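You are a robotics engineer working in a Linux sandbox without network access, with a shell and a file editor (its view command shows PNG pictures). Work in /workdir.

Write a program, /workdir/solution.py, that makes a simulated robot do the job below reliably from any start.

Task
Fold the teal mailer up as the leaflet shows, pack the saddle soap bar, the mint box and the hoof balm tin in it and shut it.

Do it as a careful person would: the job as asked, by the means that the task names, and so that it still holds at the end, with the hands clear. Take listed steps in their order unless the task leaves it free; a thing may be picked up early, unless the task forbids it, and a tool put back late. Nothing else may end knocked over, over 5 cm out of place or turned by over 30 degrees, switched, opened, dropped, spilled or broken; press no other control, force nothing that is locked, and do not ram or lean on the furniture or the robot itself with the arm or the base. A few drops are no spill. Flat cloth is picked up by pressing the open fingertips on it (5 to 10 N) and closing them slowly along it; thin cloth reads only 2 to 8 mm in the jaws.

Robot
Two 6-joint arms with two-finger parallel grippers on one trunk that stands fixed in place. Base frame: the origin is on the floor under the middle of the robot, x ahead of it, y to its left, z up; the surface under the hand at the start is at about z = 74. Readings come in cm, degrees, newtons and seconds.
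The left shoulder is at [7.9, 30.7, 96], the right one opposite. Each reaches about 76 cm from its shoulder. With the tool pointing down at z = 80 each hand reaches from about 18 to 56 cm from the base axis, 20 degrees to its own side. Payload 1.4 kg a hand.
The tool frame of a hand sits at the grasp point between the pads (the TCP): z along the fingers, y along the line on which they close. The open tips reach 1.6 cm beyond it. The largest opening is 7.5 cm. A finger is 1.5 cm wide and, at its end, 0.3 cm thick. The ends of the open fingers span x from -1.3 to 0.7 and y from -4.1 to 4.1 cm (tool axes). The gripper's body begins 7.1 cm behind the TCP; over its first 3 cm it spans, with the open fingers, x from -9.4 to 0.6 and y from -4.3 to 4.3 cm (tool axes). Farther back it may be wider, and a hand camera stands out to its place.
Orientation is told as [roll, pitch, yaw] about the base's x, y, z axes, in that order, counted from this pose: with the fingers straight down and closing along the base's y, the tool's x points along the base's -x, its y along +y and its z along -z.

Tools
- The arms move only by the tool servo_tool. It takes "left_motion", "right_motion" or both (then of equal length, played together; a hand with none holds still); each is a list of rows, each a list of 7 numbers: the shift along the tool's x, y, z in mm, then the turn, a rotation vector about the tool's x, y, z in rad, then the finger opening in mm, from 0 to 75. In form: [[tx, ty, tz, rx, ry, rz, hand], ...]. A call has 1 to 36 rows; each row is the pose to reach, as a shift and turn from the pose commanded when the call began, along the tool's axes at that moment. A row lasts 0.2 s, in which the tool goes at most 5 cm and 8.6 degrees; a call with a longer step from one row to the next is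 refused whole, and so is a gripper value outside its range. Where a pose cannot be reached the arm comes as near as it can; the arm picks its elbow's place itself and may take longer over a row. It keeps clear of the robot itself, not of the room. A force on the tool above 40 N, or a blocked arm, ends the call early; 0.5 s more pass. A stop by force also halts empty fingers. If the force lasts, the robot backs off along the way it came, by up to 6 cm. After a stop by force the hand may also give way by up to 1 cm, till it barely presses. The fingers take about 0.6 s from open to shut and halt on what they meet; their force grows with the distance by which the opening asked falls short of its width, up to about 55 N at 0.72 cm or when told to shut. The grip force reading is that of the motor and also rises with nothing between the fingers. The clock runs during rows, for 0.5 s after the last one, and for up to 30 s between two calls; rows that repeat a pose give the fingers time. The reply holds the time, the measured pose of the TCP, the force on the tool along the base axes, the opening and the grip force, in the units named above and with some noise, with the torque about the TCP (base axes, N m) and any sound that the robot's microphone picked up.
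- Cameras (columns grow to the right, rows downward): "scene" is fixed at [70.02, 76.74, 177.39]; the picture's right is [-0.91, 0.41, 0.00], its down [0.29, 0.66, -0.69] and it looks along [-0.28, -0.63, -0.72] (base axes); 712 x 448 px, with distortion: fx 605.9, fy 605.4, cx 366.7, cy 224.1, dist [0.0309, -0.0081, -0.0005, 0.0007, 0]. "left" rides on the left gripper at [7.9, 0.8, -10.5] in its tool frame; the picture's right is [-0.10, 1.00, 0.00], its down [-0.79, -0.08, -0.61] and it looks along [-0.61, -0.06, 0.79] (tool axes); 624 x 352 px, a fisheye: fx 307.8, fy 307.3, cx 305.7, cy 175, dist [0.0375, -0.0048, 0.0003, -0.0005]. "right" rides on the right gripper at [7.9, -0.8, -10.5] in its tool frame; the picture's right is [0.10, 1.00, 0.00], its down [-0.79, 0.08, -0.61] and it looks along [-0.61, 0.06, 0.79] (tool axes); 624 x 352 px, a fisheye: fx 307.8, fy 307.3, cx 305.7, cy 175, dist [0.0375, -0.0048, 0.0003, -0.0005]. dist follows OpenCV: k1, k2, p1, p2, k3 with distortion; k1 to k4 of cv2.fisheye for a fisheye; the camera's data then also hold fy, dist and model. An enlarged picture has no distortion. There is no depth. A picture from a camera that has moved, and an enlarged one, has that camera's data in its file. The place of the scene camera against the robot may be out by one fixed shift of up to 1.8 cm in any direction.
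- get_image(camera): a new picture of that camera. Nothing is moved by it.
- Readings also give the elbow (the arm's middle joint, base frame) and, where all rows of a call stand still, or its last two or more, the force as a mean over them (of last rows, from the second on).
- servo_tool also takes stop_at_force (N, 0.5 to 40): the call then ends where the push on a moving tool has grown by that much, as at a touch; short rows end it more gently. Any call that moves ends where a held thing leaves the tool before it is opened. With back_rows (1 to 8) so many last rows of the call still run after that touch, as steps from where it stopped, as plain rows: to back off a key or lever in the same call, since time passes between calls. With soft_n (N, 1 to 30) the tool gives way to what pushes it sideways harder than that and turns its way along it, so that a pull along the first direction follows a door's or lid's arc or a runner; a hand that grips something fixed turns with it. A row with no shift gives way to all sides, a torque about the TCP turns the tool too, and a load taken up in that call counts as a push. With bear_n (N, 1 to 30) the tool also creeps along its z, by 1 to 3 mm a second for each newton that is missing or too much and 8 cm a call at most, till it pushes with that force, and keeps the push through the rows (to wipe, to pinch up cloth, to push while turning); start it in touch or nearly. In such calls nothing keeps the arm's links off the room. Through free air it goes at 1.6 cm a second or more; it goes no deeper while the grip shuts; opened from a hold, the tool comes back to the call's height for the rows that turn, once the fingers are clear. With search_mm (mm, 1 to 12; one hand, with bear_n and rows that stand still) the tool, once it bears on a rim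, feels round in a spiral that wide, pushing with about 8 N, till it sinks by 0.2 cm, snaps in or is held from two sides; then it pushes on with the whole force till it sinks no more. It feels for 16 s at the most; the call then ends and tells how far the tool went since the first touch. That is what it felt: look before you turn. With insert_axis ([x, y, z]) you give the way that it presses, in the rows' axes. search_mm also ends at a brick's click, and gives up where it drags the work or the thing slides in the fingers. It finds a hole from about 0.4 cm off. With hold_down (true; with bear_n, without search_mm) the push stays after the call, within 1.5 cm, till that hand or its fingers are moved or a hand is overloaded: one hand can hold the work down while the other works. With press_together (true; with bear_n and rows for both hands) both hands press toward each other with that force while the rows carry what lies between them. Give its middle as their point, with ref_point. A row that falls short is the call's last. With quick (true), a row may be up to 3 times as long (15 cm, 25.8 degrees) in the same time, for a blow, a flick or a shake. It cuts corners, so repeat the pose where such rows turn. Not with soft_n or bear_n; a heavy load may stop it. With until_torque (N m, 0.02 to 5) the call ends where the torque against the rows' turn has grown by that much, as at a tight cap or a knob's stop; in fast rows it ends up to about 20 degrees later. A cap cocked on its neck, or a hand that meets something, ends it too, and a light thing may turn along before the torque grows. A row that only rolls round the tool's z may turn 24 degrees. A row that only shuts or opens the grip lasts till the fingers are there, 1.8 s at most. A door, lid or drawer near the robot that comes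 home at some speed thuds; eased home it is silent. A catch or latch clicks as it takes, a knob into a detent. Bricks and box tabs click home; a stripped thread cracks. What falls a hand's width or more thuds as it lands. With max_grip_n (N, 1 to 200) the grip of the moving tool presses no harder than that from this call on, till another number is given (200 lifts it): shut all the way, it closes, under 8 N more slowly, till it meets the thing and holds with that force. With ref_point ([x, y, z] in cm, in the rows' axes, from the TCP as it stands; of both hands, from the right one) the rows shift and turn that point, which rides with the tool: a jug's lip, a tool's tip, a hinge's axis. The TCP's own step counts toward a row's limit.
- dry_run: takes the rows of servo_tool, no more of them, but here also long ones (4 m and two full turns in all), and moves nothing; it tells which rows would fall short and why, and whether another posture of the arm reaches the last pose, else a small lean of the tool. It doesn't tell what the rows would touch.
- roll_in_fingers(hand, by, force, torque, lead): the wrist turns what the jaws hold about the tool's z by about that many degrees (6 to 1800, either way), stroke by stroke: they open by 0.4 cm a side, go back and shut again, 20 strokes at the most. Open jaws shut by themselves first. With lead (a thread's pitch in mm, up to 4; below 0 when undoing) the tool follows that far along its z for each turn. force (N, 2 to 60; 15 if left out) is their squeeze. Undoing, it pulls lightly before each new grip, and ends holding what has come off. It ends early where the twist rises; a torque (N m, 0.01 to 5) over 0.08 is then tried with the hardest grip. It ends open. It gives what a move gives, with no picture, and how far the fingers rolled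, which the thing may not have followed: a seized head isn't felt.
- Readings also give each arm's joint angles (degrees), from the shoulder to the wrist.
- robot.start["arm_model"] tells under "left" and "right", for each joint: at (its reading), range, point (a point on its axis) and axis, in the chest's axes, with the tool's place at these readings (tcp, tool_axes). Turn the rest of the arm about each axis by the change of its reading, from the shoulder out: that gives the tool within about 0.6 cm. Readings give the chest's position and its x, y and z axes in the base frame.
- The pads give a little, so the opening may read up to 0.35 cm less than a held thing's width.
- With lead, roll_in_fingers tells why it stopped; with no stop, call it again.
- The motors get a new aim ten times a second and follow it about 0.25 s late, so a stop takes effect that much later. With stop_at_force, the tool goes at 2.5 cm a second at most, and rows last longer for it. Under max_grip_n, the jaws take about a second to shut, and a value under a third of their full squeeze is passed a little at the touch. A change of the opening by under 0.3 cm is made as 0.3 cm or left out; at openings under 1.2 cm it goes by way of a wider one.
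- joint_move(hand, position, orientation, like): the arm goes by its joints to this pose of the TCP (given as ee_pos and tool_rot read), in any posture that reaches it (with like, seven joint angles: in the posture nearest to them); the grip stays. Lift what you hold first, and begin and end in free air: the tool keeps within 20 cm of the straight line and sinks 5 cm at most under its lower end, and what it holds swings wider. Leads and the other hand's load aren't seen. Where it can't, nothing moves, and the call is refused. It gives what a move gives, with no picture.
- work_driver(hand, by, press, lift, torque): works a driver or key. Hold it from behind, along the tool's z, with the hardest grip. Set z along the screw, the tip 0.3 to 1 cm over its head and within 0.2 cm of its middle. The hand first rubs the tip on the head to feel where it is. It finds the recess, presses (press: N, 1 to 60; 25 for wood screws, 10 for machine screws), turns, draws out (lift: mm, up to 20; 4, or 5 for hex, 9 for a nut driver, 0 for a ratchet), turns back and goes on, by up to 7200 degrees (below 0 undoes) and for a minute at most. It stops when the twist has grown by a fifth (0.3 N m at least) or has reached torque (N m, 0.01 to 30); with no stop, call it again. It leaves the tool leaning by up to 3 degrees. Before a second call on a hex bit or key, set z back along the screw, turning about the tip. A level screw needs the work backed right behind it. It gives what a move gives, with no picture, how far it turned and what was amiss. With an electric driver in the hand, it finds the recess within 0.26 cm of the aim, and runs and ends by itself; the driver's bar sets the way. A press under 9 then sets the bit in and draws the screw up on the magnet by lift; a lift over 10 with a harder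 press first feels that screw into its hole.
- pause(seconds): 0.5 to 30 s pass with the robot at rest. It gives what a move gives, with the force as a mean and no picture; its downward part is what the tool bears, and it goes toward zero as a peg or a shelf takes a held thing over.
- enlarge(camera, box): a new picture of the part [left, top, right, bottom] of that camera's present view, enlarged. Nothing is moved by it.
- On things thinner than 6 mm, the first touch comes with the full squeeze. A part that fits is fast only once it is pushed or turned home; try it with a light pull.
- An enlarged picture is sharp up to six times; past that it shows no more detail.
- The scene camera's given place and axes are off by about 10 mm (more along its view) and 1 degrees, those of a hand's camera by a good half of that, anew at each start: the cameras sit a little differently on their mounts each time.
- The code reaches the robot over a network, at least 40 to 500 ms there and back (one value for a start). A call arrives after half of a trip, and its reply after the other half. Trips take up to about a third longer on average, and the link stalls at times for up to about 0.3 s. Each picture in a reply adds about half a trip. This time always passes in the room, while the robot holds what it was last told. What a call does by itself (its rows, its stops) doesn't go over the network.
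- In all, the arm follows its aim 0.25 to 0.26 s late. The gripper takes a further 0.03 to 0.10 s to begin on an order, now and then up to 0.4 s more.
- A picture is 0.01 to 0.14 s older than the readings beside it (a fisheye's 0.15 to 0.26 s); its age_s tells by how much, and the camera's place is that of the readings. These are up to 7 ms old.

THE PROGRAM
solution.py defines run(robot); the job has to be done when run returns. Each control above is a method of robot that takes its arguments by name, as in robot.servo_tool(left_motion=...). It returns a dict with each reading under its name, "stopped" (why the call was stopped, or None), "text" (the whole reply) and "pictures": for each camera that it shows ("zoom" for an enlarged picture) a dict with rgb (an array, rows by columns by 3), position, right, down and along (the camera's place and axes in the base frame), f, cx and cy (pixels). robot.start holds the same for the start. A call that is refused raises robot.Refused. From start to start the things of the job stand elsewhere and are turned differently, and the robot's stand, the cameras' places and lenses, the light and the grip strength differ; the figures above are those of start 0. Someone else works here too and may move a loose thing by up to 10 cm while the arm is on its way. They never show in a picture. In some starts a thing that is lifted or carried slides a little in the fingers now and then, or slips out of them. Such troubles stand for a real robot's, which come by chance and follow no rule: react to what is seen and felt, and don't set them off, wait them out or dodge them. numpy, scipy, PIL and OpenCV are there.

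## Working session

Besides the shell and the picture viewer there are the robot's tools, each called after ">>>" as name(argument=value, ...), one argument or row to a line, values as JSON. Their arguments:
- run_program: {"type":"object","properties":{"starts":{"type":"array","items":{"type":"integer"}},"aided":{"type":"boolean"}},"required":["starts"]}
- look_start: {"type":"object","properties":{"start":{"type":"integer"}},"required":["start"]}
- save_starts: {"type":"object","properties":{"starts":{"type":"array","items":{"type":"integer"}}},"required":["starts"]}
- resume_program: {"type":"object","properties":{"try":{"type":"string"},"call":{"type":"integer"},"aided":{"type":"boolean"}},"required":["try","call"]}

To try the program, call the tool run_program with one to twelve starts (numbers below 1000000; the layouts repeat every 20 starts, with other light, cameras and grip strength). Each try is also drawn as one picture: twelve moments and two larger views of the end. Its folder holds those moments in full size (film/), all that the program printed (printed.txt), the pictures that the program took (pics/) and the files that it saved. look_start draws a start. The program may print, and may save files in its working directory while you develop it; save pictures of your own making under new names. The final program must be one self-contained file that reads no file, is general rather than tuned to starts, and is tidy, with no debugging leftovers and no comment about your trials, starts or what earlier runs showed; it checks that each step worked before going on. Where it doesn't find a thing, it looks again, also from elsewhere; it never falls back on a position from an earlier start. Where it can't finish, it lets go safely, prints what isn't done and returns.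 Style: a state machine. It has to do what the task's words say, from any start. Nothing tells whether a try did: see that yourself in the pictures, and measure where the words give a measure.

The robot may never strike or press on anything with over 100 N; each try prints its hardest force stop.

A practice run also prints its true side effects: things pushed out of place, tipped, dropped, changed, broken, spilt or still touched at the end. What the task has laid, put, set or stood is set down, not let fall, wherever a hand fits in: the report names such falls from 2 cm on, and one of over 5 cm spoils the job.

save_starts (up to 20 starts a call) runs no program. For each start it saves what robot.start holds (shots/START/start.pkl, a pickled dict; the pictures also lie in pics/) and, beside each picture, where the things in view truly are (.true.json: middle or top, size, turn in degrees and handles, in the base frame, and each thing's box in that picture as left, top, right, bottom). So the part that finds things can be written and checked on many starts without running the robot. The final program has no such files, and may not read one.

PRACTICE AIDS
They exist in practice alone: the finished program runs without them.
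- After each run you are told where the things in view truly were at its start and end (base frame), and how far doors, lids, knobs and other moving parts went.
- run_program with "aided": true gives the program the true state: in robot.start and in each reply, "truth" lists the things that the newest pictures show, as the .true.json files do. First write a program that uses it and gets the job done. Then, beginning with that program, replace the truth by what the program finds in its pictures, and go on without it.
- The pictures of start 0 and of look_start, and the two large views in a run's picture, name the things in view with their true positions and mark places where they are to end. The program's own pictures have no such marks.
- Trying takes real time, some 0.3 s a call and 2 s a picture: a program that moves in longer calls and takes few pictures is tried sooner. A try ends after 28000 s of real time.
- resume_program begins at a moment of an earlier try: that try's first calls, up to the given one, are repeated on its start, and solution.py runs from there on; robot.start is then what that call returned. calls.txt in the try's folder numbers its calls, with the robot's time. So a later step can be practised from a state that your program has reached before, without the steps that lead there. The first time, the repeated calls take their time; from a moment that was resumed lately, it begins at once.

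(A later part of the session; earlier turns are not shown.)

>>> run_program(
  starts=[128,129,130,131,132,133,134,135,136,137,138,139],
  aided=true,
)

```text
start 128: the program ran to its end; ended at 1435 s after 494 calls; force stops 0; side effects: none; picture: runs/148_start128/film.png
truly, at the start (base frame, cm): teal mailer middle [35.4, -6.7, 74.1], turned -123.0 degrees; saddle soap bar middle [54.4, 21.2, 74.9], turned -51.0 degrees; teal mailer inside top [35.7, -6.9, 74.3], turned -123.0 degrees; mint box middle [29.9, 14.4, 74.8], turned 143.0 degrees; hoof balm tin middle [47.3, -35.0, 74.9], turned -69.0 degrees; teal mailer left front ear middle [34.7, 7.2, 74.1], turned to -0.0 degrees (shut 90.0, open 0.0); teal mailer left outer wall middle [42.3, 3.8, 74.1], turned to -0.0 degrees (shut 90.0, open 0.0); teal mailer front wall middle [28.5, -2.2, 74.1], turned to 0.0 degrees (shut 90.0, open 0.0); teal mailer right outer wall middle [28.6, -17.1, 74.1], turned to -0.0 degrees (shut 90.0, open 0.0); teal mailer left wall top middle [44.2, 6.7, 74.1], turned to -0.0 degrees (shut 90.0, open 0.0); teal mailer right front ear middle [22.4, -11.6, 74.1], turned to -0.0 degrees (shut 90.0, open 0.0); teal mailer right wall top middle [26.7, -20.1, 74.1], turned to -0.0 degrees (shut 90.0, open 0.0); teal mailer left inner wall middle [46.0, 9.5, 74.1], turned to -0.0 degrees (shut 90.0, open 0.0); teal mailer right back ear middle [36.1, -20.6, 74.1], turned to 0.0 degrees (shut 90.0, open 0.0); teal mailer right inner wall middle [24.8, -22.9, 74.1], turned to -0.0 degrees (shut 90.0, open 0.0); teal mailer back wall middle [42.4, -11.2, 74.1], turned to -0.0 degrees (shut 90.0, open 0.0)
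truly, at the end (base frame, cm): teal mailer left wall top middle [39.1, 8.1, 80.5], turned to 82.0 degrees (shut 90.0, open 0.0); teal mailer right wall top middle [38.6, -9.9, 80.5], turned to 82.0 degrees (shut 90.0, open 0.0); teal mailer left lid wing middle [39.3, 7.3, 77.9], turned to 90.8 degrees (shut 90.0, open 0.0); teal mailer left outer wall middle [39.2, 8.5, 77.3], turned to 89.6 degrees (shut 90.0, open 0.0); teal mailer left inner wall middle [39.1, 7.8, 77.5], turned to 97.3 degrees (shut 90.0, open 0.0); teal mailer right lid wing middle [38.8, -9.0, 77.9], turned to 91.1 degrees (shut 90.0, open 0.0); teal mailer right outer wall middle [38.6, -10.2, 77.3], turned to 89.6 degrees (shut 90.0, open 0.0); teal mailer right inner wall middle [38.6, -9.5, 77.5], turned to 97.3 degrees (shut 90.0, open 0.0); teal mailer lid middle [38.9, -0.9, 80.2], turned to 91.4 degrees (shut 90.0, open 0.0); teal mailer front wall middle [33.7, -0.7, 77.3], turned to 89.2 degrees (shut 90.0, open 0.0); mailer leaflet middle [74.2, 1.5, 87.3], turned -86.0 degrees
truly, parts that move: teal mailer left front ear turns from 90 (shut) to 0 (open) degrees: -0 at the start, -38.8 to 167.5 on the way, 89.5 at the end; teal mailer left outer wall turns from 90 (shut) to 0 (open) degrees: -0 at the start, -0 to 90.6 on the way, 89.6 at the end; teal mailer front wall turns from 90 (shut) to 0 (open) degrees: 0 at the start, 0 to 149.7 on the way, 89.2 at the end; teal mailer right outer wall turns from 90 (shut) to 0 (open) degrees: -0 at the start, -0 to 90.5 on the way, 89.6 at the end; teal mailer left wall top turns from 90 (shut) to 0 (open) degrees: -0 at the start, -0 to 99.3 on the way, 82 at the end; teal mailer right front ear turns from 90 (shut) to 0 (open) degrees: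 -0 at the start, -38.8 to 164.8 on the way, 89.5 at the end; teal mailer right wall top turns from 90 (shut) to 0 (open) degrees: -0 at the start, -0 to 99.6 on the way, 82 at the end; teal mailer left inner wall turns from 90 (shut) to 0 (open) degrees: -0 at the start, -0 to 98.7 on the way, 97.3 at the end

start 129: the program ran to its end; ended at 1139 s after 437 calls; force stops 0; side effects: none; picture: runs/148_start129/film.png
truly, at the start (base frame, cm): teal mailer middle [38.8, -2.6, 74.1], turned -107.0 degrees; saddle soap bar middle [60.5, 23.1, 74.9], turned -99.0 degrees; teal mailer inside top [39.2, -2.7, 74.3], turned -107.0 degrees; mint box middle [33.8, 27.1, 74.8], turned 114.0 degrees; hoof balm tin middle [32.7, -38.5, 74.9], turned -66.0 degrees; teal mailer left front ear middle [34.3, 10.5, 74.1], turned to -0.0 degrees (shut 90.0, open 0.0); teal mailer right front ear middle [27.7, -11.0, 74.1], turned to -0.0 degrees (shut 90.0, open 0.0); teal mailer right outer wall middle [35.1, -14.6, 74.1], turned to -0.0 degrees (shut 90.0, open 0.0); teal mailer right wall top middle [34.1, -17.9, 74.1], turned to -0.0 degrees (shut 90.0, open 0.0); teal mailer right inner wall middle [33.1, -21.2, 74.1], turned to -0.0 degrees (shut 90.0, open 0.0); teal mailer front wall middle [30.9, -0.2, 74.1], turned to 0.0 degrees (shut 90.0, open 0.0); teal mailer left outer wall middle [42.4, 9.3, 74.1], turned to -0.0 degrees (shut 90.0, open 0.0); teal mailer left wall top middle [43.4, 12.7, 74.1], turned to -0.0 degrees (shut 90.0, open 0.0); teal mailer right back ear middle [43.3, -15.8, 74.1], turned to 0.0 degrees (shut 90.0, open 0.0); teal mailer left inner wall middle [44.4, 15.9, 74.1], turned to -0.0 degrees (shut 90.0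, open 0.0); teal mailer back wall middle [46.7, -5.1, 74.1], turned to -0.0 degrees (shut 90.0, open 0.0)
truly, at the end (base frame, cm): teal mailer left wall top middle [39.8, 8.2, 80.5], turned to 81.4 degrees (shut 90.0, open 0.0); teal mailer right wall top middle [39.9, -9.9, 80.5], turned to 80.7 degrees (shut 90.0, open 0.0); teal mailer left lid wing middle [39.9, 7.4, 77.9], turned to 90.1 degrees (shut 90.0, open 0.0); teal mailer right lid wing middle [40.0, -9.1, 77.9], turned to 89.1 degrees (shut 90.0, open 0.0); teal mailer left outer wall middle [39.8, 8.5, 77.3], turned to 89.6 degrees (shut 90.0, open 0.0); teal mailer right outer wall middle [39.9, -10.2, 77.3], turned to 89.6 degrees (shut 90.0, open 0.0); teal mailer left inner wall middle [39.8, 7.8, 77.5], turned to 97.9 degrees (shut 90.0, open 0.0); teal mailer right inner wall middle [39.9, -9.5, 77.5], turned to 98.5 degrees (shut 90.0, open 0.0); teal mailer lid middle [39.8, -0.8, 80.2], turned to 91.4 degrees (shut 90.0, open 0.0); teal mailer front wall middle [34.6, -0.9, 77.3], turned to 89.2 degrees (shut 90.0, open 0.0); teal mailer back wall middle [44.9, -0.8, 77.3], turned to 91.2 degrees (shut 90.0, open 0.0)
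truly, parts that move: teal mailer left front ear turns from 90 (shut) to 0 (open) degrees: -0 at the start, -46.9 to 164.3 on the way, 89.5 at the end; teal mailer right front ear turns from 90 (shut) to 0 (open) degrees: -0 at the start, -46.9 to 170.5 on the way, 89.5 at the end; teal mailer right outer wall turns from 90 (shut) to 0 (open) degrees: -0 at the start, -0 to 90.4 on the way, 89.6 at the end; teal mailer right wall top turns from 90 (shut) to 0 (open) degrees: -0 at the start, -0 to 99.4 on the way, 80.7 at the end; teal mailer right inner wall turns from 90 (shut) to 0 (open) degrees: -0 at the start, -0 to 103.6 on the way, 98.5 at the end; teal mailer front wall turns from 90 (shut) to 0 (open) degrees: 0 at the start, 0 to 151.8 on the way, 89.2 at the end; teal mailer left outer wall turns from 90 (shut) to 0 (open) degrees: -0 at the start, -0 to 90.6 on the way, 89.6 at the end; teal mailer left wall top turns from 90 (shut) to 0 (open) degrees: -0 at the start, -0 to 99.3 on the way, 81.4 at the end

start 130: the program ran to its end; ended at 1252 s after 497 calls; force stops 0; side effects: none; picture: runs/148_start130/film.png
truly, at the start (base frame, cm): teal mailer middle [37.2, 0.3, 74.1], turned -128.0 degrees; saddle soap bar middle [48.9, 30.4, 74.9], turned 56.0 degrees; teal mailer inside top [37.5, 0.1, 74.3], turned -128.0 degrees; mint box middle [60.0, 27.3, 74.8], turned 177.0 degrees; hoof balm tin middle [60.9, -21.6, 74.9], turned 68.0 degrees; teal mailer right outer wall middle [29.5, -9.5, 74.1], turned to -0.0 degrees (shut 90.0, open 0.0); teal mailer right wall top middle [27.3, -12.2, 74.1], turned to -0.0 degrees (shut 90.0, open 0.0); teal mailer right front ear middle [23.8, -3.5, 74.1], turned to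 -0.0 degrees (shut 90.0, open 0.0); teal mailer right inner wall middle [25.2, -14.9, 74.1], turned to -0.0 degrees (shut 90.0, open 0.0); teal mailer right back ear middle [36.7, -13.5, 74.1], turned to 0.0 degrees (shut 90.0, open 0.0); teal mailer front wall middle [30.7, 5.5, 74.1], turned to 0.0 degrees (shut 90.0, open 0.0); teal mailer back wall middle [43.7, -4.8, 74.1], turned to -0.0 degrees (shut 90.0, open 0.0); teal mailer right lid wing middle [43.6, -18.1, 74.1], turned to 0.0 degrees (shut 90.0, open 0.0); teal mailer lid middle [50.1, -9.8, 74.1], turned to -0.0 degrees (shut 90.0, open 0.0); teal mailer left front ear middle [37.8, 14.2, 74.1], turned to -0.0 degrees (shut 90.0, open 0.0); teal mailer left outer wall middle [45.0, 10.2, 74.1], turned to -0.0 degrees (shut 90.0, open 0.0)
truly, at the end (base frame, cm): teal mailer right wall top middle [39.6, -7.1, 80.5], turned to 81.4 degrees (shut 90.0, open 0.0); teal mailer left wall top middle [39.2, 11.0, 80.5], turned to 80.4 degrees (shut 90.0, open 0.0); teal mailer right lid wing middle [39.8, -6.3, 77.9], turned to 89.2 degrees (shut 90.0, open 0.0); teal mailer right outer wall middle [39.6, -7.4, 77.3], turned to 89.6 degrees (shut 90.0, open 0.0); teal mailer right inner wall middle [39.6, -6.7, 77.5], turned to 97.9 degrees (shut 90.0, open 0.0); teal mailer left lid wing middle [39.4, 10.1, 77.9], turned to 90.7 degrees (shut 90.0, open 0.0); teal mailer left outer wall middle [39.2, 11.3, 77.3], turned to 89.6 degrees (shut 90.0, open 0.0); teal mailer left inner wall middle [39.2, 10.6, 77.5], turned to 98.9 degrees (shut 90.0, open 0.0); teal mailer lid middle [39.4, 1.9, 80.2], turned to 91.3 degrees (shut 90.0, open 0.0); teal mailer front wall middle [34.2, 1.8, 77.3], turned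 to 89.2 degrees (shut 90.0, open 0.0); teal mailer back wall middle [44.5, 2.1, 77.3], turned to 91.2 degrees (shut 90.0, open 0.0)
truly, parts that move: teal mailer right outer wall turns from 90 (shut) to 0 (open) degrees: -0 at the start, -0 to 90.5 on the way, 89.6 at the end; teal mailer right wall top turns from 90 (shut) to 0 (open) degrees: -0 at the start, -0 to 99.9 on the way, 81.4 at the end; teal mailer right front ear turns from 90 (shut) to 0 (open) degrees: -0 at the start, -15.1 to 162.3 on the way, 89.5 at the end; teal mailer right inner wall turns from 90 (shut) to 0 (open) degrees: -0 at the start, -0 to 100.3 on the way, 97.9 at the end; teal mailer right back ear turns from 90 (shut) to 0 (open) degrees: 0 at the start, -76.1 to 157.5 on the way, 89.5 at the end; teal mailer front wall turns from 90 (shut) to 0 (open) degrees: 0 at the start, 0 to 142.2 on the way, 89.2 at the end; teal mailer back wall turns from 90 (shut) to 0 (open) degrees: -0 at the start, -0.1 to 160.5 on the way, 91.2 at the end; teal mailer right lid wing turns from 90 (shut) to 0 (open) degrees: 0 at the start, 0 to 154.1 on the way, 89.2 at the end

start 131: the program ran to its end; ended at 1235 s after 458 calls; force stops 0; side effects: none; picture: runs/148_start131/film.png
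truly, at the start (base frame, cm): teal mailer middle [31.3, 6.3, 74.1], turned -56.0 degrees; saddle soap bar middle [34.2, 30.8, 74.9], turned 131.0 degrees; teal mailer inside top [31.7, 6.5, 74.3], turned -56.0 degrees; mint box middle [54.5, 30.1, 74.8], turned 165.0 degrees; hoof balm tin middle [41.6, -27.8, 74.9], turned -82.0 degrees; teal mailer right front ear middle [30.8, -7.6, 74.1], turned to -0.0 degrees (shut 90.0, open 0.0); teal mailer front wall middle [24.5, 1.7, 74.1], turned to 0.0 degrees (shut 90.0, open 0.0); teal mailer right outer wall middle [38.3, -4.1, 74.1], turned to -0.0 degrees (shut 90.0, open 0.0); teal mailer right wall top middle [40.2, -7.0, 74.1], turned to -0.0 degrees (shut 90.0, open 0.0); teal mailer right inner wall middle [42.1, -9.8, 74.1], turned to -0.0 degrees (shut 90.0, open 0.0); teal mailer left front ear middle [18.3, 11.2, 74.1], turned to -0.0 degrees (shut 90.0, open 0.0); teal mailer left back ear middle [31.9, 20.2, 74.1], turned to 0.0 degrees (shut 90.0, open 0.0); teal mailer right back ear middle [44.4, 1.5, 74.1], turned to 0.0 degrees (shut 90.0, open 0.0); teal mailer back wall middle [38.3, 10.9, 74.1], turned to -0.0 degrees (shut 90.0, open 0.0); teal mailer left lid wing middle [39.2, 24.2, 74.1], turned to 0.0 degrees (shut 90.0, open 0.0); teal mailer left outer wall middle [24.4, 16.7, 74.1], turned to -0.0 degrees (shut 90.0, open 0.0)
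truly, at the end (base frame, cm): teal mailer right wall top middle [38.4, -9.3, 80.5], turned to 86.0 degrees (shut 90.0, open 0.0); teal mailer left wall top middle [39.3, 8.7, 80.5], turned to 80.4 degrees (shut 90.0, open 0.0); teal mailer right lid wing middle [38.6, -8.5, 77.9], turned to 89.2 degrees (shut 90.0, open 0.0); teal mailer right outer wall middle [38.4, -9.6, 77.3], turned to 89.6 degrees (shut 90.0, open 0.0); teal mailer right inner wall middle [38.4, -8.9, 77.4], turned to 93.3 degrees (shut 90.0, open 0.0); teal mailer left lid wing middle [39.4, 7.9, 77.9], turned to 89.1 degrees (shut 90.0, open 0.0); teal mailer left outer wall middle [39.4, 9.0, 77.3], turned to 89.6 degrees (shut 90.0, open 0.0); teal mailer left inner wall middle [39.3, 8.3, 77.5], turned to 98.8 degrees (shut 90.0, open 0.0); teal mailer lid middle [38.9, -0.3, 80.2], turned to 91.4 degrees (shut 90.0, open 0.0); teal mailer front wall middle [33.7, 0.0, 77.3], turned to 89.2 degrees (shut 90.0, open 0.0); teal mailer back wall middle [43.9, -0.6, 77.3], turned to 91.2 degrees (shut 90.0, open 0.0); mailer leaflet middle [73.5, 5.6, 87.3], turned -87.0 degrees
truly, parts that move: teal mailer right front ear turns from 90 (shut) to 0 (open) degrees: -0 at the start, -19.4 to 166.1 on the way, 89.4 at the end; teal mailer front wall turns from 90 (shut) to 0 (open) degrees: 0 at the start, 0 to 143.5 on the way, 89.2 at the end; teal mailer right outer wall turns from 90 (shut) to 0 (open) degrees: -0 at the start, -0 to 90.5 on the way, 89.6 at the end; teal mailer right wall top turns from 90 (shut) to 0 (open) degrees: -0 at the start, -0 to 99.3 on the way, 86 at the end; teal mailer right inner wall turns from 90 (shut) to 0 (open) degrees: -0 at the start, -0 to 105.7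 on the way, 93.3 at the end; teal mailer left front ear turns from 90 (shut) to 0 (open) degrees: -0 at the start, -19.4 to 163.8 on the way, 89.5 at the end; teal mailer left back ear turns from 90 (shut) to 0 (open) degrees: 0 at the start, -75.6 to 170.4 on the way, 89.5 at the end; teal mailer right back ear turns from 90 (shut) to 0 (open) degrees: 0 at the start, -75.6 to 159 on the way, 89.5 at the end

start 132: the program ran to its end; ended at 1148 s after 445 calls; force stops 0; side effects: none; picture: runs/148_start132/film.png
truly, at the start (base frame, cm): teal mailer middle [38.3, -12.6, 74.1], turned -62.0 degrees; saddle soap bar middle [57.2, 18.7, 74.9], turned -99.0 degrees; teal mailer inside top [38.7, -12.4, 74.3], turned -62.0 degrees; mint box middle [29.7, 22.5, 74.8], turned -146.0 degrees; hoof balm tin middle [38.4, -44.5, 74.9], turned 70.0 degrees; teal mailer front wall middle [31.0, -16.5, 74.1], turned to 0.0 degrees (shut 90.0, open 0.0); teal mailer left inner wall middle [29.2, 4.5, 74.1], turned to -0.0 degrees (shut 90.0, open 0.0); teal mailer right front ear middle [36.4, -26.3, 74.1], turned to -0.0 degrees (shut 90.0, open 0.0); teal mailer left wall top middle [30.8, 1.5, 74.1], turned to -0.0 degrees (shut 90.0, open 0.0); teal mailer right outer wall middle [44.2, -23.6, 74.1], turned to -0.0 degrees (shut 90.0, open 0.0); teal mailer left outer wall middle [32.4, -1.6, 74.1], turned to -0.0 degrees (shut 90.0, open 0.0); teal mailer left back ear middle [40.2, 1.2, 74.1], turned to 0.0 degrees (shut 90.0, open 0.0); teal mailer right wall top middle [45.9, -26.7, 74.1], turned to -0.0 degrees (shut 90.0, open 0.0); teal mailer left front ear middle [25.8, -6.5, 74.1], turned to -0.0 degrees (shut 90.0, open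 0.0); teal mailer back wall middle [45.7, -8.6, 74.1], turned to -0.0 degrees (shut 90.0, open 0.0); teal mailer right inner wall middle [47.5, -29.7, 74.1], turned to -0.0 degrees (shut 90.0, open 0.0)
truly, at the end (base frame, cm): teal mailer right wall top middle [40.1, -9.0, 80.5], turned to 80.3 degrees (shut 90.0, open 0.0); teal mailer left wall top middle [39.2, 9.0, 80.5], turned to 81.4 degrees (shut 90.0, open 0.0); teal mailer left lid wing middle [39.3, 8.2, 77.9], turned to 89.1 degrees (shut 90.0, open 0.0); teal mailer left outer wall middle [39.1, 9.3, 77.3], turned to 89.6 degrees (shut 90.0, open 0.0); teal mailer right outer wall middle [40.1, -9.3, 77.3], turned to 89.6 degrees (shut 90.0, open 0.0); teal mailer right inner wall middle [40.1, -8.6, 77.5], turned to 99.0 degrees (shut 90.0, open 0.0); teal mailer left inner wall middle [39.2, 8.6, 77.5], turned to 97.9 degrees (shut 90.0, open 0.0); teal mailer lid middle [39.6, 0.0, 80.2], turned to 91.4 degrees (shut 90.0, open 0.0); teal mailer front wall middle [34.4, -0.3, 77.3], turned to 89.2 degrees (shut 90.0, open 0.0); mailer leaflet middle [77.9, -3.8, 87.3], turned -91.0 degrees
truly, parts that move: teal mailer front wall turns from 90 (shut) to 0 (open) degrees: 0 at the start, 0 to 150.1 on the way, 89.2 at the end; teal mailer left inner wall turns from 90 (shut) to 0 (open) degrees: -0 at the start, -0 to 103.6 on the way, 97.9 at the end; teal mailer right front ear turns from 90 (shut) to 0 (open) degrees: -0 at the start, -40.4 to 172 on the way, 89.5 at the end; teal mailer left wall top turns from 90 (shut) to 0 (open) degrees: -0 at the start, -0 to 99.3 on the way, 81.4 at the end; teal mailer right outer wall turns from 90 (shut) to 0 (open) degrees: -0 at the start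, -0.1 to 90.5 on the way, 89.6 at the end; teal mailer left outer wall turns from 90 (shut) to 0 (open) degrees: -0 at the start, -0 to 90.6 on the way, 89.6 at the end; teal mailer left back ear turns from 90 (shut) to 0 (open) degrees: 0 at the start, -74.7 to 171.8 on the way, 89.5 at the end; teal mailer right wall top turns from 90 (shut) to 0 (open) degrees: -0 at the start, -0 to 99.3 on the way, 80.3 at the end

start 133: the program ran to its end; ended at 1265 s after 465 calls; force stops 0; side effects: none; picture: runs/148_start133/film.png
truly, at the start (base frame, cm): teal mailer middle [46.1, -6.3, 74.1], turned -85.0 degrees; saddle soap bar middle [61.1, 27.3, 74.9], turned 45.0 degrees; teal mailer inside top [46.5, -6.3, 74.3], turned -85.0 degrees; mint box middle [44.0, 29.5, 74.8], turned -121.0 degrees; hoof balm tin middle [54.3, -38.4, 74.9], turned 53.0 degrees; teal mailer front wall middle [37.9, -7.0, 74.1], turned to 0.0 degrees (shut 90.0, open 0.0); teal mailer right front ear middle [38.9, -18.2, 74.1], turned to -0.0 degrees (shut 90.0, open 0.0); teal mailer right outer wall middle [47.1, -18.7, 74.1], turned to -0.0 degrees (shut 90.0, open 0.0); teal mailer left front ear middle [37.0, 4.2, 74.1], turned to -0.0 degrees (shut 90.0, open 0.0); teal mailer right wall top middle [47.4, -22.2, 74.1], turned to -0.0 degrees (shut 90.0, open 0.0); teal mailer right inner wall middle [47.7, -25.6, 74.1], turned to -0.0 degrees (shut 90.0, open 0.0); teal mailer left outer wall middle [45.0, 6.2, 74.1], turned to -0.0 degrees (shut 90.0, open 0.0); teal mailer back wall middle [54.4, -5.6, 74.1], turned to -0.0 degrees (shut 90.0, open 0.0); teal mailer right back ear middle [55.2, -16.8, 74.1], turned to 0.0 degrees (shut 90.0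, open 0.0); teal mailer left wall top middle [44.7, 9.6, 74.1], turned to -0.0 degrees (shut 90.0, open 0.0); teal mailer left back ear middle [53.3, 5.6, 74.1], turned to 0.0 degrees (shut 90.0, open 0.0)
truly, at the end (base frame, cm): teal mailer left wall top middle [40.3, 8.5, 80.5], turned to 81.5 degrees (shut 90.0, open 0.0); teal mailer right wall top middle [39.6, -9.6, 80.5], turned to 84.9 degrees (shut 90.0, open 0.0); teal mailer left lid wing middle [40.5, 7.7, 77.9], turned to 89.8 degrees (shut 90.0, open 0.0); teal mailer left outer wall middle [40.4, 8.8, 77.3], turned to 89.6 degrees (shut 90.0, open 0.0); teal mailer right lid wing middle [39.8, -8.7, 77.9], turned to 90.5 degrees (shut 90.0, open 0.0); teal mailer right outer wall middle [39.6, -9.9, 77.3], turned to 89.6 degrees (shut 90.0, open 0.0); teal mailer left inner wall middle [40.3, 8.1, 77.5], turned to 97.8 degrees (shut 90.0, open 0.0); teal mailer right inner wall middle [39.6, -9.2, 77.4], turned to 94.4 degrees (shut 90.0, open 0.0); teal mailer lid middle [40.0, -0.5, 80.2], turned to 91.4 degrees (shut 90.0, open 0.0); teal mailer front wall middle [34.8, -0.3, 77.3], turned to 89.2 degrees (shut 90.0, open 0.0)
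truly, parts that move: teal mailer front wall turns from 90 (shut) to 0 (open) degrees: 0 at the start, 0 to 148.3 on the way, 89.2 at the end; teal mailer right front ear turns from 90 (shut) to 0 (open) degrees: -0 at the start, -33 to 166 on the way, 89.5 at the end; teal mailer right outer wall turns from 90 (shut) to 0 (open) degrees: -0 at the start, -0.1 to 90.5 on the way, 89.6 at the end; teal mailer left front ear turns from 90 (shut) to 0 (open) degrees: -0 at the start, -33 to 165.6 on the way, 89.5 at the end; teal mailer right wall top turns from 90 (shut) to 0 (open) degrees: -0 at the start, -0 to 99.7 on the way, 84.9 at the end; teal mailer right inner wall turns from 90 (shut) to 0 (open) degrees: -0 at the start, -0 to 104.5 on the way, 94.4 at the end; teal mailer left outer wall turns from 90 (shut) to 0 (open) degrees: -0 at the start, -0 to 90.6 on the way, 89.6 at the end; teal mailer back wall turns from 90 (shut) to 0 (open) degrees: -0 at the start, -0.1 to 159.8 on the way, 91.2 at the end

start 134: the program ran to its end; ended at 1207 s after 460 calls; force stops 0; side effects: none; picture: runs/148_start134/film.png
truly, at the start (base frame, cm): teal mailer middle [25.5, 11.7, 74.1], turned -61.0 degrees; saddle soap bar middle [40.0, 39.2, 74.9], turned 44.0 degrees; teal mailer inside top [25.9, 11.9, 74.3], turned -61.0 degrees; mint box middle [56.0, 42.5, 74.8], turned -89.0 degrees; hoof balm tin middle [21.3, -24.8, 74.9], turned -38.0 degrees; teal mailer left lid wing middle [34.8, 28.8, 74.1], turned to 0.0 degrees (shut 90.0, open 0.0); teal mailer left back ear middle [27.2, 25.5, 74.1], turned to 0.0 degrees (shut 90.0, open 0.0); teal mailer right outer wall middle [31.6, 0.7, 74.1], turned to -0.0 degrees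 (shut 90.0, open 0.0); teal mailer right front ear middle [23.9, -2.1, 74.1], turned to -0.0 degrees (shut 90.0, open 0.0); teal mailer left outer wall middle [19.5, 22.6, 74.1], turned to -0.0 degrees (shut 90.0, open 0.0); teal mailer left wall top middle [17.8, 25.7, 74.1], turned to -0.0 degrees (shut 90.0, open 0.0); teal mailer right wall top middle [33.3, -2.3, 74.1], turned to -0.0 degrees (shut 90.0, open 0.0); teal mailer left inner wall middle [16.2, 28.6, 74.1], turned to -0.0 degrees (shut 90.0, open 0.0); teal mailer lid middle [39.9, 19.7, 74.1], turned to -0.0 degrees (shut 90.0, open 0.0); teal mailer front wall middle [18.3, 7.7, 74.1], turned to 0.0 degrees (shut 90.0, open 0.0); teal mailer back wall middle [32.8, 15.7, 74.1], turned to -0.0 degrees (shut 90.0, open 0.0)
truly, at the end (base frame, cm): teal mailer right wall top middle [38.1, -8.9, 80.5], turned to 82.2 degrees (shut 90.0, open 0.0); teal mailer left wall top middle [38.4, 9.1, 80.5], turned to 90.1 degrees (shut 90.0, open 0.0); teal mailer right lid wing middle [38.2, -8.1, 77.9], turned to 89.1 degrees (shut 90.0, open 0.0); teal mailer right outer wall middle [38.1, -9.2, 77.3], turned to 89.6 degrees (shut 90.0, open 0.0); teal mailer right inner wall middle [38.1, -8.5, 77.5], turned to 97.1 degrees (shut 90.0, open 0.0); teal mailer left lid wing middle [38.6, 8.3, 77.9], turned to 89.1 degrees (shut 90.0, open 0.0); teal mailer left outer wall middle [38.4, 9.5, 77.3], turned to 89.6 degrees (shut 90.0, open 0.0); teal mailer left inner wall middle [38.4, 8.8, 77.4], turned to 89.2 degrees (shut 90.0, open 0.0); teal mailer lid middle [38.3, 0.1, 80.2], turned to 91.4 degrees (shut 90.0, open 0.0); teal mailer front wall middle [33.1, 0.2, 77.3], turned to 89.2 degrees (shut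 90.0, open 0.0); mailer leaflet middle [71.1, 12.8, 87.3], turned -91.0 degrees
truly, parts that move: teal mailer left lid wing turns from 90 (shut) to 0 (open) degrees: 0 at the start, 0 to 168.6 on the way, 89.1 at the end; teal mailer left back ear turns from 90 (shut) to 0 (open) degrees: 0 at the start, -75.2 to 170 on the way, 89.5 at the end; teal mailer right outer wall turns from 90 (shut) to 0 (open) degrees: -0 at the start, -0 to 90.5 on the way, 89.6 at the end; teal mailer right front ear turns from 90 (shut) to 0 (open) degrees: -0 at the start, -34.6 to 168.3 on the way, 89.5 at the end; teal mailer left outer wall turns from 90 (shut) to 0 (open) degrees: -0 at the start, -0 to 90.6 on the way, 89.6 at the end; teal mailer left wall top turns from 90 (shut) to 0 (open) degrees: -0 at the start, -0 to 99.4 on the way, 90.1 at the end; teal mailer right wall top turns from 90 (shut) to 0 (open) degrees: -0 at the start, -0 to 99.6 on the way, 82.2 at the end; teal mailer left inner wall turns from 90 (shut) to 0 (open) degrees: -0 at the start, -0 to 105.9 on the way, 89.2 at the end

start 135: the program ran to its end; ended at 1398 s after 486 calls; force stops 0; side effects: none; picture: runs/148_start135/film.png
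truly, at the start (base frame, cm): teal mailer middle [41.1, -5.1, 74.1], turned -107.0 degrees; saddle soap bar middle [51.4, 27.9, 74.9], turned -77.0 degrees; teal mailer inside top [41.5, -5.3, 74.3], turned -107.0 degrees; mint box middle [31.2, 31.8, 74.8], turned -25.0 degrees; hoof balm tin middle [59.9, -30.1, 74.9], turned 177.0 degrees; teal mailer right front ear middle [30.0, -13.5, 74.1], turned to -0.0 degrees (shut 90.0, open 0.0); teal mailer front wall middle [33.2, -2.7, 74.1], turned to 0.0 degrees (shut 90.0, open 0.0); teal mailer left front ear middle [36.6, 8.0, 74.1], turned to -0.0 degrees (shut 90.0, open 0.0); teal mailer right outer wall middle [37.4, -17.1, 74.1], turned to -0.0 degrees (shut 90.0, open 0.0); teal mailer right wall top middle [36.4, -20.4, 74.1], turned to -0.0 degrees (shut 90.0, open 0.0); teal mailer left inner wall middle [46.8, 13.4, 74.1], turned to -0.0 degrees (shut 90.0, open 0.0); teal mailer left wall top middle [45.8, 10.1, 74.1], turned to -0.0 degrees (shut 90.0, open 0.0); teal mailer left outer wall middle [44.8, 6.8, 74.1], turned to -0.0 degrees (shut 90.0, open 0.0); teal mailer right inner wall middle [35.4, -23.7, 74.1], turned to -0.0 degrees (shut 90.0, open 0.0); teal mailer right back ear middle [45.5, -18.3, 74.1], turned to 0.0 degrees (shut 90.0, open 0.0); teal mailer back wall middle [49.0, -7.6, 74.1], turned to -0.0 degrees (shut 90.0, open 0.0)
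truly, at the end (base frame, cm): teal mailer left wall top middle [39.5, 9.4, 80.5], turned to 80.4 degrees (shut 90.0, open 0.0); teal mailer right wall top middle [41.0, -8.5, 80.5], turned to 80.7 degrees (shut 90.0, open 0.0); teal mailer left lid wing middle [39.7, 8.7, 77.9], turned to 89.2 degrees (shut 90.0, open 0.0); teal mailer right lid wing middle [41.1, -7.7, 77.9], turned to 89.9 degrees (shut 90.0, open 0.0); teal mailer left outer wall middle [39.5, 9.8, 77.3], turned to 89.6 degrees (shut 90.0, open 0.0); teal mailer right outer wall middle [41.0, -8.9, 77.3], turned to 89.6 degrees (shut 90.0, open 0.0); teal mailer left inner wall middle [39.6, 9.1, 77.5], turned to 98.9 degrees (shut 90.0, open 0.0); teal mailer right inner wall middle [41.0, -8.2, 77.5], turned to 98.5 degrees (shut 90.0, open 0.0); teal mailer lid middle [40.3, 0.5, 80.2], turned to 91.4 degrees (shut 90.0, open 0.0); teal mailer front wall middle [35.1, 0.0, 77.3], turned to 89.2 degrees (shut 90.0, open 0.0); teal mailer tuck flap middle [35.4, 0.1, 77.2], turned to 88.2 degrees (shut 90.0, open 0.0)
truly, parts that move: teal mailer right front ear turns from 90 (shut) to 0 (open) degrees: -0 at the start, -54.3 to 171.9 on the way, 89.5 at the end; teal mailer front wall turns from 90 (shut) to 0 (open) degrees: 0 at the start, 0 to 153.9 on the way, 89.2 at the end; teal mailer left front ear turns from 90 (shut) to 0 (open) degrees: -0 at the start, -54.3 to 168.2 on the way, 89.5 at the end; teal mailer right outer wall turns from 90 (shut) to 0 (open) degrees: -0 at the start, -0.1 to 90.5 on the way, 89.6 at the end; teal mailer right wall top turns from 90 (shut) to 0 (open) degrees: -0 at the start, -0 to 98 on the way, 80.7 at the end; teal mailer left inner wall turns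 from 90 (shut) to 0 (open) degrees: -0 at the start, -0 to 107.8 on the way, 98.9 at the end; teal mailer left wall top turns from 90 (shut) to 0 (open) degrees: -0 at the start, -0 to 99.3 on the way, 80.4 at the end; teal mailer left outer wall turns from 90 (shut) to 0 (open) degrees: -0 at the start, -0 to 90.6 on the way, 89.6 at the end

start 136: the program ran to its end; ended at 1271 s after 444 calls; force stops 0; side effects: none; picture: runs/148_start136/film.png
truly, at the start (base frame, cm): teal mailer middle [29.5, 11.4, 74.1], turned -124.0 degrees; saddle soap bar middle [51.0, 24.5, 74.9], turned 101.0 degrees; teal mailer inside top [29.8, 11.2, 74.3], turned -124.0 degrees; mint box middle [41.8, 37.1, 74.8], turned -127.0 degrees; hoof balm tin middle [41.0, -31.8, 74.9], turned 4.0 degrees; teal mailer right back ear middle [29.9, -2.5, 74.1], turned to 0.0 degrees (shut 90.0, open 0.0); teal mailer right outer wall middle [22.5, 1.0, 74.1], turned to -0.0 degrees (shut 90.0, open 0.0); teal mailer right wall top middle [20.5, -1.9, 74.1], turned to -0.0 degrees (shut 90.0, open 0.0); teal mailer right inner wall middle [18.6, -4.7, 74.1], turned to -0.0 degrees (shut 90.0, open 0.0); teal mailer right lid wing middle [37.2, -6.5, 74.1], turned to 0.0 degrees (shut 90.0, open 0.0); teal mailer back wall middle [36.4, 6.7, 74.1], turned to -0.0 degrees (shut 90.0, open 0.0); teal mailer right front ear middle [16.4, 6.6, 74.1], turned to -0.0 degrees (shut 90.0, open 0.0); teal mailer lid middle [43.1, 2.2, 74.1], turned to -0.0 degrees (shut 90.0, open 0.0); teal mailer front wall middle [22.6, 16.0, 74.1], turned to 0.0 degrees (shut 90.0, open 0.0); teal mailer tuck flap middle [49.6, -2.1, 74.1], turned to -0.0 degrees (shut 90.0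, open 0.0); teal mailer left back ear middle [42.5, 16.2, 74.1], turned to 0.0 degrees (shut 90.0, open 0.0)
truly, at the end (base frame, cm): saddle soap bar middle [36.7, -1.6, 75.2], turned -179.0 degrees; mint box middle [38.8, -5.8, 75.1], turned -179.0 degrees; hoof balm tin middle [37.4, -10.4, 75.2], turned 99.0 degrees; teal mailer left wall top middle [37.8, 2.6, 80.5], turned to 80.1 degrees (shut 90.0, open 0.0); teal mailer right wall top middle [38.2, -15.5, 80.5], turned to 80.3 degrees (shut 90.0, open 0.0); teal mailer left lid wing middle [37.6, 1.7, 78.8], turned to 90.0 degrees (shut 90.0, open 0.0); teal mailer right lid wing middle [37.9, -14.7, 78.8], turned to 88.9 degrees (shut 90.0, open 0.0); teal mailer left outer wall middle [37.8, 2.9, 77.3], turned to 89.6 degrees (shut 90.0, open 0.0); teal mailer right outer wall middle [38.2, -15.8, 77.3], turned to 89.6 degrees (shut 90.0, open 0.0); teal mailer lid middle [38.0, -6.4, 81.1], turned to 81.1 degrees (shut 90.0, open 0.0); teal mailer tuck flap middle [33.1, -6.5, 79.0], turned to 97.5 degrees (shut 90.0, open 0.0); teal mailer front wall middle [32.8, -6.6, 77.3], turned to 89.3 degrees (shut 90.0, open 0.0); mailer leaflet middle [66.5, 2.9, 87.3], turned -92.0 degrees
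truly, parts that move: teal mailer right back ear turns from 90 (shut) to 0 (open) degrees: 0 at the start, -71.3 to 154.2 on the way, 89.5 at the end; teal mailer right outer wall turns from 90 (shut) to 0 (open) degrees: -0 at the start, -0 to 90.4 on the way, 89.6 at the end; teal mailer right wall top turns from 90 (shut) to 0 (open) degrees: -0 at the start, -0.1 to 99.5 on the way, 80.3 at the end; teal mailer right inner wall turns from 90 (shut) to 0 (open) degrees: -0 at the start, -0 to 107.7 on the way, 98.9 at the end; teal mailer right lid wing turns from 90 (shut) to 0 (open) degrees: 0 at the start, -0.4 to 152.2 on the way, 88.9 at the end; teal mailer back wall turns from 90 (shut) to 0 (open) degrees: -0 at the start, -0.2 to 158.9 on the way, 91.2 at the end; teal mailer right front ear turns from 90 (shut) to 0 (open) degrees: -0 at the start, -35.7 to 166.1 on the way, 89.5 at the end; teal mailer lid turns from 90 (shut) to 0 (open) degrees: -0 at the start, -86.8 to 81.2 on the way, 81.1 at the end

start 137: the program ran to its end; ended at 1281 s after 437 calls; force stops 0; side effects: none; picture: runs/148_start137/film.png
truly, at the start (base frame, cm): teal mailer middle [41.3, 3.2, 74.1], turned -95.0 degrees; saddle soap bar middle [66.3, 24.6, 74.9], turned -105.0 degrees; teal mailer inside top [41.7, 3.1, 74.3], turned -95.0 degrees; mint box middle [42.4, 34.7, 74.8], turned 145.0 degrees; hoof balm tin middle [41.2, -30.2, 74.9], turned -155.0 degrees; teal mailer right front ear middle [32.2, -7.3, 74.1], turned to -0.0 degrees (shut 90.0, open 0.0); teal mailer left front ear middle [34.1, 15.1, 74.1], turned to -0.0 degrees (shut 90.0, open 0.0); teal mailer left wall top middle [42.7, 19.1, 74.1], turned to -0.0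 degrees (shut 90.0, open 0.0); teal mailer left outer wall middle [42.4, 15.6, 74.1], turned to -0.0 degrees (shut 90.0, open 0.0); teal mailer right wall top middle [39.9, -12.8, 74.1], turned to -0.0 degrees (shut 90.0, open 0.0); teal mailer left inner wall middle [43.0, 22.5, 74.1], turned to -0.0 degrees (shut 90.0, open 0.0); teal mailer right outer wall middle [40.2, -9.3, 74.1], turned to -0.0 degrees (shut 90.0, open 0.0); teal mailer right inner wall middle [39.6, -16.1, 74.1], turned to -0.0 degrees (shut 90.0, open 0.0); teal mailer front wall middle [33.1, 3.9, 74.1], turned to 0.0 degrees (shut 90.0, open 0.0); teal mailer left back ear middle [50.4, 13.7, 74.1], turned to 0.0 degrees (shut 90.0, open 0.0); teal mailer right back ear middle [48.5, -8.7, 74.1], turned to 0.0 degrees (shut 90.0, open 0.0)
truly, at the end (base frame, cm): teal mailer right wall top middle [39.8, -10.6, 80.5], turned to 80.5 degrees (shut 90.0, open 0.0); teal mailer left wall top middle [40.9, 7.5, 80.5], turned to 80.5 degrees (shut 90.0, open 0.0); teal mailer left lid wing middle [41.0, 6.6, 77.9], turned to 91.0 degrees (shut 90.0, open 0.0); teal mailer left outer wall middle [40.9, 7.8, 77.3], turned to 89.6 degrees (shut 90.0, open 0.0); teal mailer right outer wall middle [39.8, -10.9, 77.3], turned to 89.6 degrees (shut 90.0, open 0.0); teal mailer left inner wall middle [40.9, 7.1, 77.5], turned to 98.7 degrees (shut 90.0, open 0.0); teal mailer right inner wall middle [39.9, -10.2, 77.5], turned to 98.8 degrees (shut 90.0, open 0.0); teal mailer lid middle [40.4, -1.6, 80.2], turned to 91.4 degrees (shut 90.0, open 0.0); teal mailer front wall middle [35.2, -1.2, 77.3], turned to 89.2 degrees (shut 90.0, open 0.0)
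truly, parts that move: teal mailer right front ear turns from 90 (shut) to 0 (open) degrees: -0 at the start, -32.7 to 169.2 on the way, 89.5 at the end; teal mailer left front ear turns from 90 (shut) to 0 (open) degrees: -0 at the start, -32.7 to 166.2 on the way, 89.5 at the end; teal mailer left wall top turns from 90 (shut) to 0 (open) degrees: -0 at the start, -0 to 99.4 on the way, 80.5 at the end; teal mailer left outer wall turns from 90 (shut) to 0 (open) degrees: -0 at the start, -0 to 90.6 on the way, 89.6 at the end; teal mailer right wall top turns from 90 (shut) to 0 (open) degrees: -0 at the start, -0 to 99.2 on the way, 80.5 at the end; teal mailer left inner wall turns from 90 (shut) to 0 (open) degrees: -0 at the start, -0 to 107.8 on the way, 98.7 at the end; teal mailer right outer wall turns from 90 (shut) to 0 (open) degrees: -0 at the start, -0.1 to 90.4 on the way, 89.6 at the end; teal mailer right inner wall turns from 90 (shut) to 0 (open) degrees: -0 at the start, -0 to 107.4 on the way, 98.8 at the end

start 138: the program ran to its end; ended at 1288 s after 487 calls; force stops 0; side effects: none; picture: runs/148_start138/film.png
truly, at the start (base frame, cm): teal mailer middle [33.8, -4.6, 74.1], turned -107.0 degrees; saddle soap bar middle [42.0, 40.4, 74.9], turned -2.0 degrees; teal mailer inside top [34.2, -4.8, 74.3], turned -107.0 degrees; mint box middle [47.9, 28.2, 74.8], turned 167.0 degrees; hoof balm tin middle [42.9, -27.8, 74.9], turned 173.0 degrees; teal mailer right outer wall middle [30.2, -16.6, 74.1], turned to -0.0 degrees (shut 90.0, open 0.0); teal mailer right front ear middle [22.8, -13.1, 74.1], turned to -0.0 degrees (shut 90.0, open 0.0); teal mailer front wall middle [25.9, -2.3, 74.1], turned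 to 0.0 degrees (shut 90.0, open 0.0); teal mailer right back ear middle [38.4, -17.8, 74.1], turned to 0.0 degrees (shut 90.0, open 0.0); teal mailer right wall top middle [29.2, -20.0, 74.1], turned to -0.0 degrees (shut 90.0, open 0.0); teal mailer back wall middle [41.8, -7.0, 74.1], turned to -0.0 degrees (shut 90.0, open 0.0); teal mailer left front ear middle [29.3, 8.5, 74.1], turned to -0.0 degrees (shut 90.0, open 0.0); teal mailer left inner wall middle [39.4, 13.9, 74.1], turned to -0.0 degrees (shut 90.0, open 0.0); teal mailer left wall top middle [38.4, 10.7, 74.1], turned to -0.0 degrees (shut 90.0, open 0.0); teal mailer right inner wall middle [28.3, -23.2, 74.1], turned to -0.0 degrees (shut 90.0, open 0.0); teal mailer left outer wall middle [37.4, 7.3, 74.1], turned to -0.0 degrees (shut 90.0, open 0.0)
truly, at the end (base frame, cm): teal mailer left wall top middle [40.7, 8.6, 80.5], turned to 80.1 degrees (shut 90.0, open 0.0); teal mailer right wall top middle [40.1, -9.4, 80.5], turned to 82.8 degrees (shut 90.0, open 0.0); teal mailer left lid wing middle [40.8, 7.8, 77.9], turned to 89.4 degrees (shut 90.0, open 0.0); teal mailer left outer wall middle [40.7, 8.9, 77.3], turned to 89.6 degrees (shut 90.0, open 0.0); teal mailer left inner wall middle [40.7, 8.2, 77.5], turned to 99.2 degrees (shut 90.0, open 0.0); teal mailer right lid wing middle [40.3, -8.7, 77.9], turned to 89.1 degrees (shut 90.0, open 0.0); teal mailer right outer wall middle [40.1, -9.8, 77.3], turned to 89.6 degrees (shut 90.0, open 0.0); teal mailer right inner wall middle [40.1, -9.1, 77.5], turned to 96.5 degrees (shut 90.0, open 0.0); teal mailer lid middle [40.5, -0.4, 80.2], turned to 91.4 degrees (shut 90.0, open 0.0); teal mailer front wall middle [35.2, -0.2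, 77.3], turned to 89.2 degrees (shut 90.0, open 0.0); teal mailer back wall middle [45.5, -0.6, 77.3], turned to 91.2 degrees (shut 90.0, open 0.0); mailer leaflet middle [73.7, -9.0, 87.3], turned -87.0 degrees
truly, parts that move: teal mailer right outer wall turns from 90 (shut) to 0 (open) degrees: -0 at the start, -0.1 to 90.5 on the way, 89.6 at the end; teal mailer right front ear turns from 90 (shut) to 0 (open) degrees: -0 at the start, -14.5 to 165.7 on the way, 89.5 at the end; teal mailer front wall turns from 90 (shut) to 0 (open) degrees: 0 at the start, 0 to 141.9 on the way, 89.2 at the end; teal mailer right back ear turns from 90 (shut) to 0 (open) degrees: 0 at the start, -76.1 to 156.4 on the way, 89.5 at the end; teal mailer right wall top turns from 90 (shut) to 0 (open) degrees: -0 at the start, -0 to 99.5 on the way, 82.8 at the end; teal mailer back wall turns from 90 (shut) to 0 (open) degrees: -0 at the start, -0.1 to 160.5 on the way, 91.2 at the end; teal mailer left front ear turns from 90 (shut) to 0 (open) degrees: -0 at the start, -14.5 to 167.7 on the way, 89.5 at the end; teal mailer left inner wall turns from 90 (shut) to 0 (open) degrees: -0 at the start, -0 to 106.4 on the way, 99.2 at the end

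start 139: the program ran to its end; ended at 1228 s after 457 calls; force stops 0; side effects: none; picture: runs/148_start139/film.png
truly, at the start (base frame, cm): teal mailer middle [31.1, -5.0, 74.1], turned -55.0 degrees; saddle soap bar middle [44.6, 19.3, 74.9], turned 72.0 degrees; teal mailer inside top [31.5, -4.8, 74.3], turned -55.0 degrees; mint box middle [59.2, 32.8, 74.8], turned 110.0 degrees; hoof balm tin middle [45.3, -36.8, 74.9], turned 26.0 degrees; teal mailer front wall middle [24.4, -9.8, 74.1], turned to 0.0 degrees (shut 90.0, open 0.0); teal mailer right front ear middle [31.0, -18.9, 74.1], turned to -0.0 degrees (shut 90.0, open 0.0); teal mailer right outer wall middle [38.4, -15.2, 74.1], turned to -0.0 degrees (shut 90.0, open 0.0); teal mailer right wall top middle [40.4, -18.0, 74.1], turned to -0.0 degrees (shut 90.0, open 0.0); teal mailer left back ear middle [31.3, 8.9, 74.1], turned to 0.0 degrees (shut 90.0, open 0.0); teal mailer back wall middle [37.9, -0.2, 74.1], turned to -0.0 degrees (shut 90.0, open 0.0); teal mailer right back ear middle [44.3, -9.5, 74.1], turned to 0.0 degrees (shut 90.0, open 0.0); teal mailer left lid wing middle [38.4, 13.1, 74.1], turned to 0.0 degrees (shut 90.0, open 0.0); teal mailer right inner wall middle [42.4, -20.8, 74.1], turned to -0.0 degrees (shut 90.0, open 0.0); teal mailer left wall top middle [21.9, 8.0, 74.1], turned to -0.0 degrees (shut 90.0, open 0.0); teal mailer left inner wall middle [19.9, 10.8, 74.1], turned to -0.0 degrees (shut 90.0, open 0.0)
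truly, at the end (base frame, cm): teal mailer right wall top middle [38.2, -9.8, 80.5], turned to 80.5 degrees (shut 90.0, open 0.0); teal mailer left wall top middle [38.6, 8.2, 80.5], turned to 80.4 degrees (shut 90.0, open 0.0); teal mailer right outer wall middle [38.2, -10.1, 77.3], turned to 89.6 degrees (shut 90.0, open 0.0); teal mailer right inner wall middle [38.2, -9.4, 77.5], turned to 98.8 degrees (shut 90.0, open 0.0); teal mailer left lid wing middle [38.7, 7.3, 77.9], turned to 93.4 degrees (shut 90.0, open 0.0); teal mailer left outer wall middle [38.6, 8.6, 77.3], turned to 89.6 degrees (shut 90.0, open 0.0); teal mailer left inner wall middle [38.6, 7.9, 77.5], turned to 98.8 degrees (shut 90.0, open 0.0); teal mailer lid middle [38.4, -0.8, 80.2], turned to 91.4 degrees (shut 90.0, open 0.0); teal mailer front wall middle [33.2, -0.7, 77.3], turned to 89.2 degrees (shut 90.0, open 0.0); mailer leaflet middle [74.7, -7.3, 87.3], turned -94.0 degrees
truly, parts that move: teal mailer front wall turns from 90 (shut) to 0 (open) degrees: 0 at the start, 0 to 150.5 on the way, 89.2 at the end; teal mailer right front ear turns from 90 (shut) to 0 (open) degrees: -0 at the start, -42.3 to 166.3 on the way, 89.5 at the end; teal mailer right outer wall turns from 90 (shut) to 0 (open) degrees: -0 at the start, -0 to 90.5 on the way, 89.6 at the end; teal mailer right wall top turns from 90 (shut) to 0 (open) degrees: -0 at the start, -0 to 98.1 on the way, 80.5 at the end; teal mailer left back ear turns from 90 (shut) to 0 (open) degrees: 0 at the start, -77.8 to 171.3 on the way, 89.5 at the end; teal mailer back wall turns from 90 (shut) to 0 (open) degrees: -0 at the start, -0.2 to 161 on the way, 91.2 at the end; teal mailer right back ear turns from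 90 (shut) to 0 (open) degrees: 0 at the start, -77.8 to 161.8 on the way, 89.5 at the end; teal mailer left lid wing turns from 90 (shut) to 0 (open) degrees: 0 at the start, 0 to 161.8 on the way, 93.4 at the end
```

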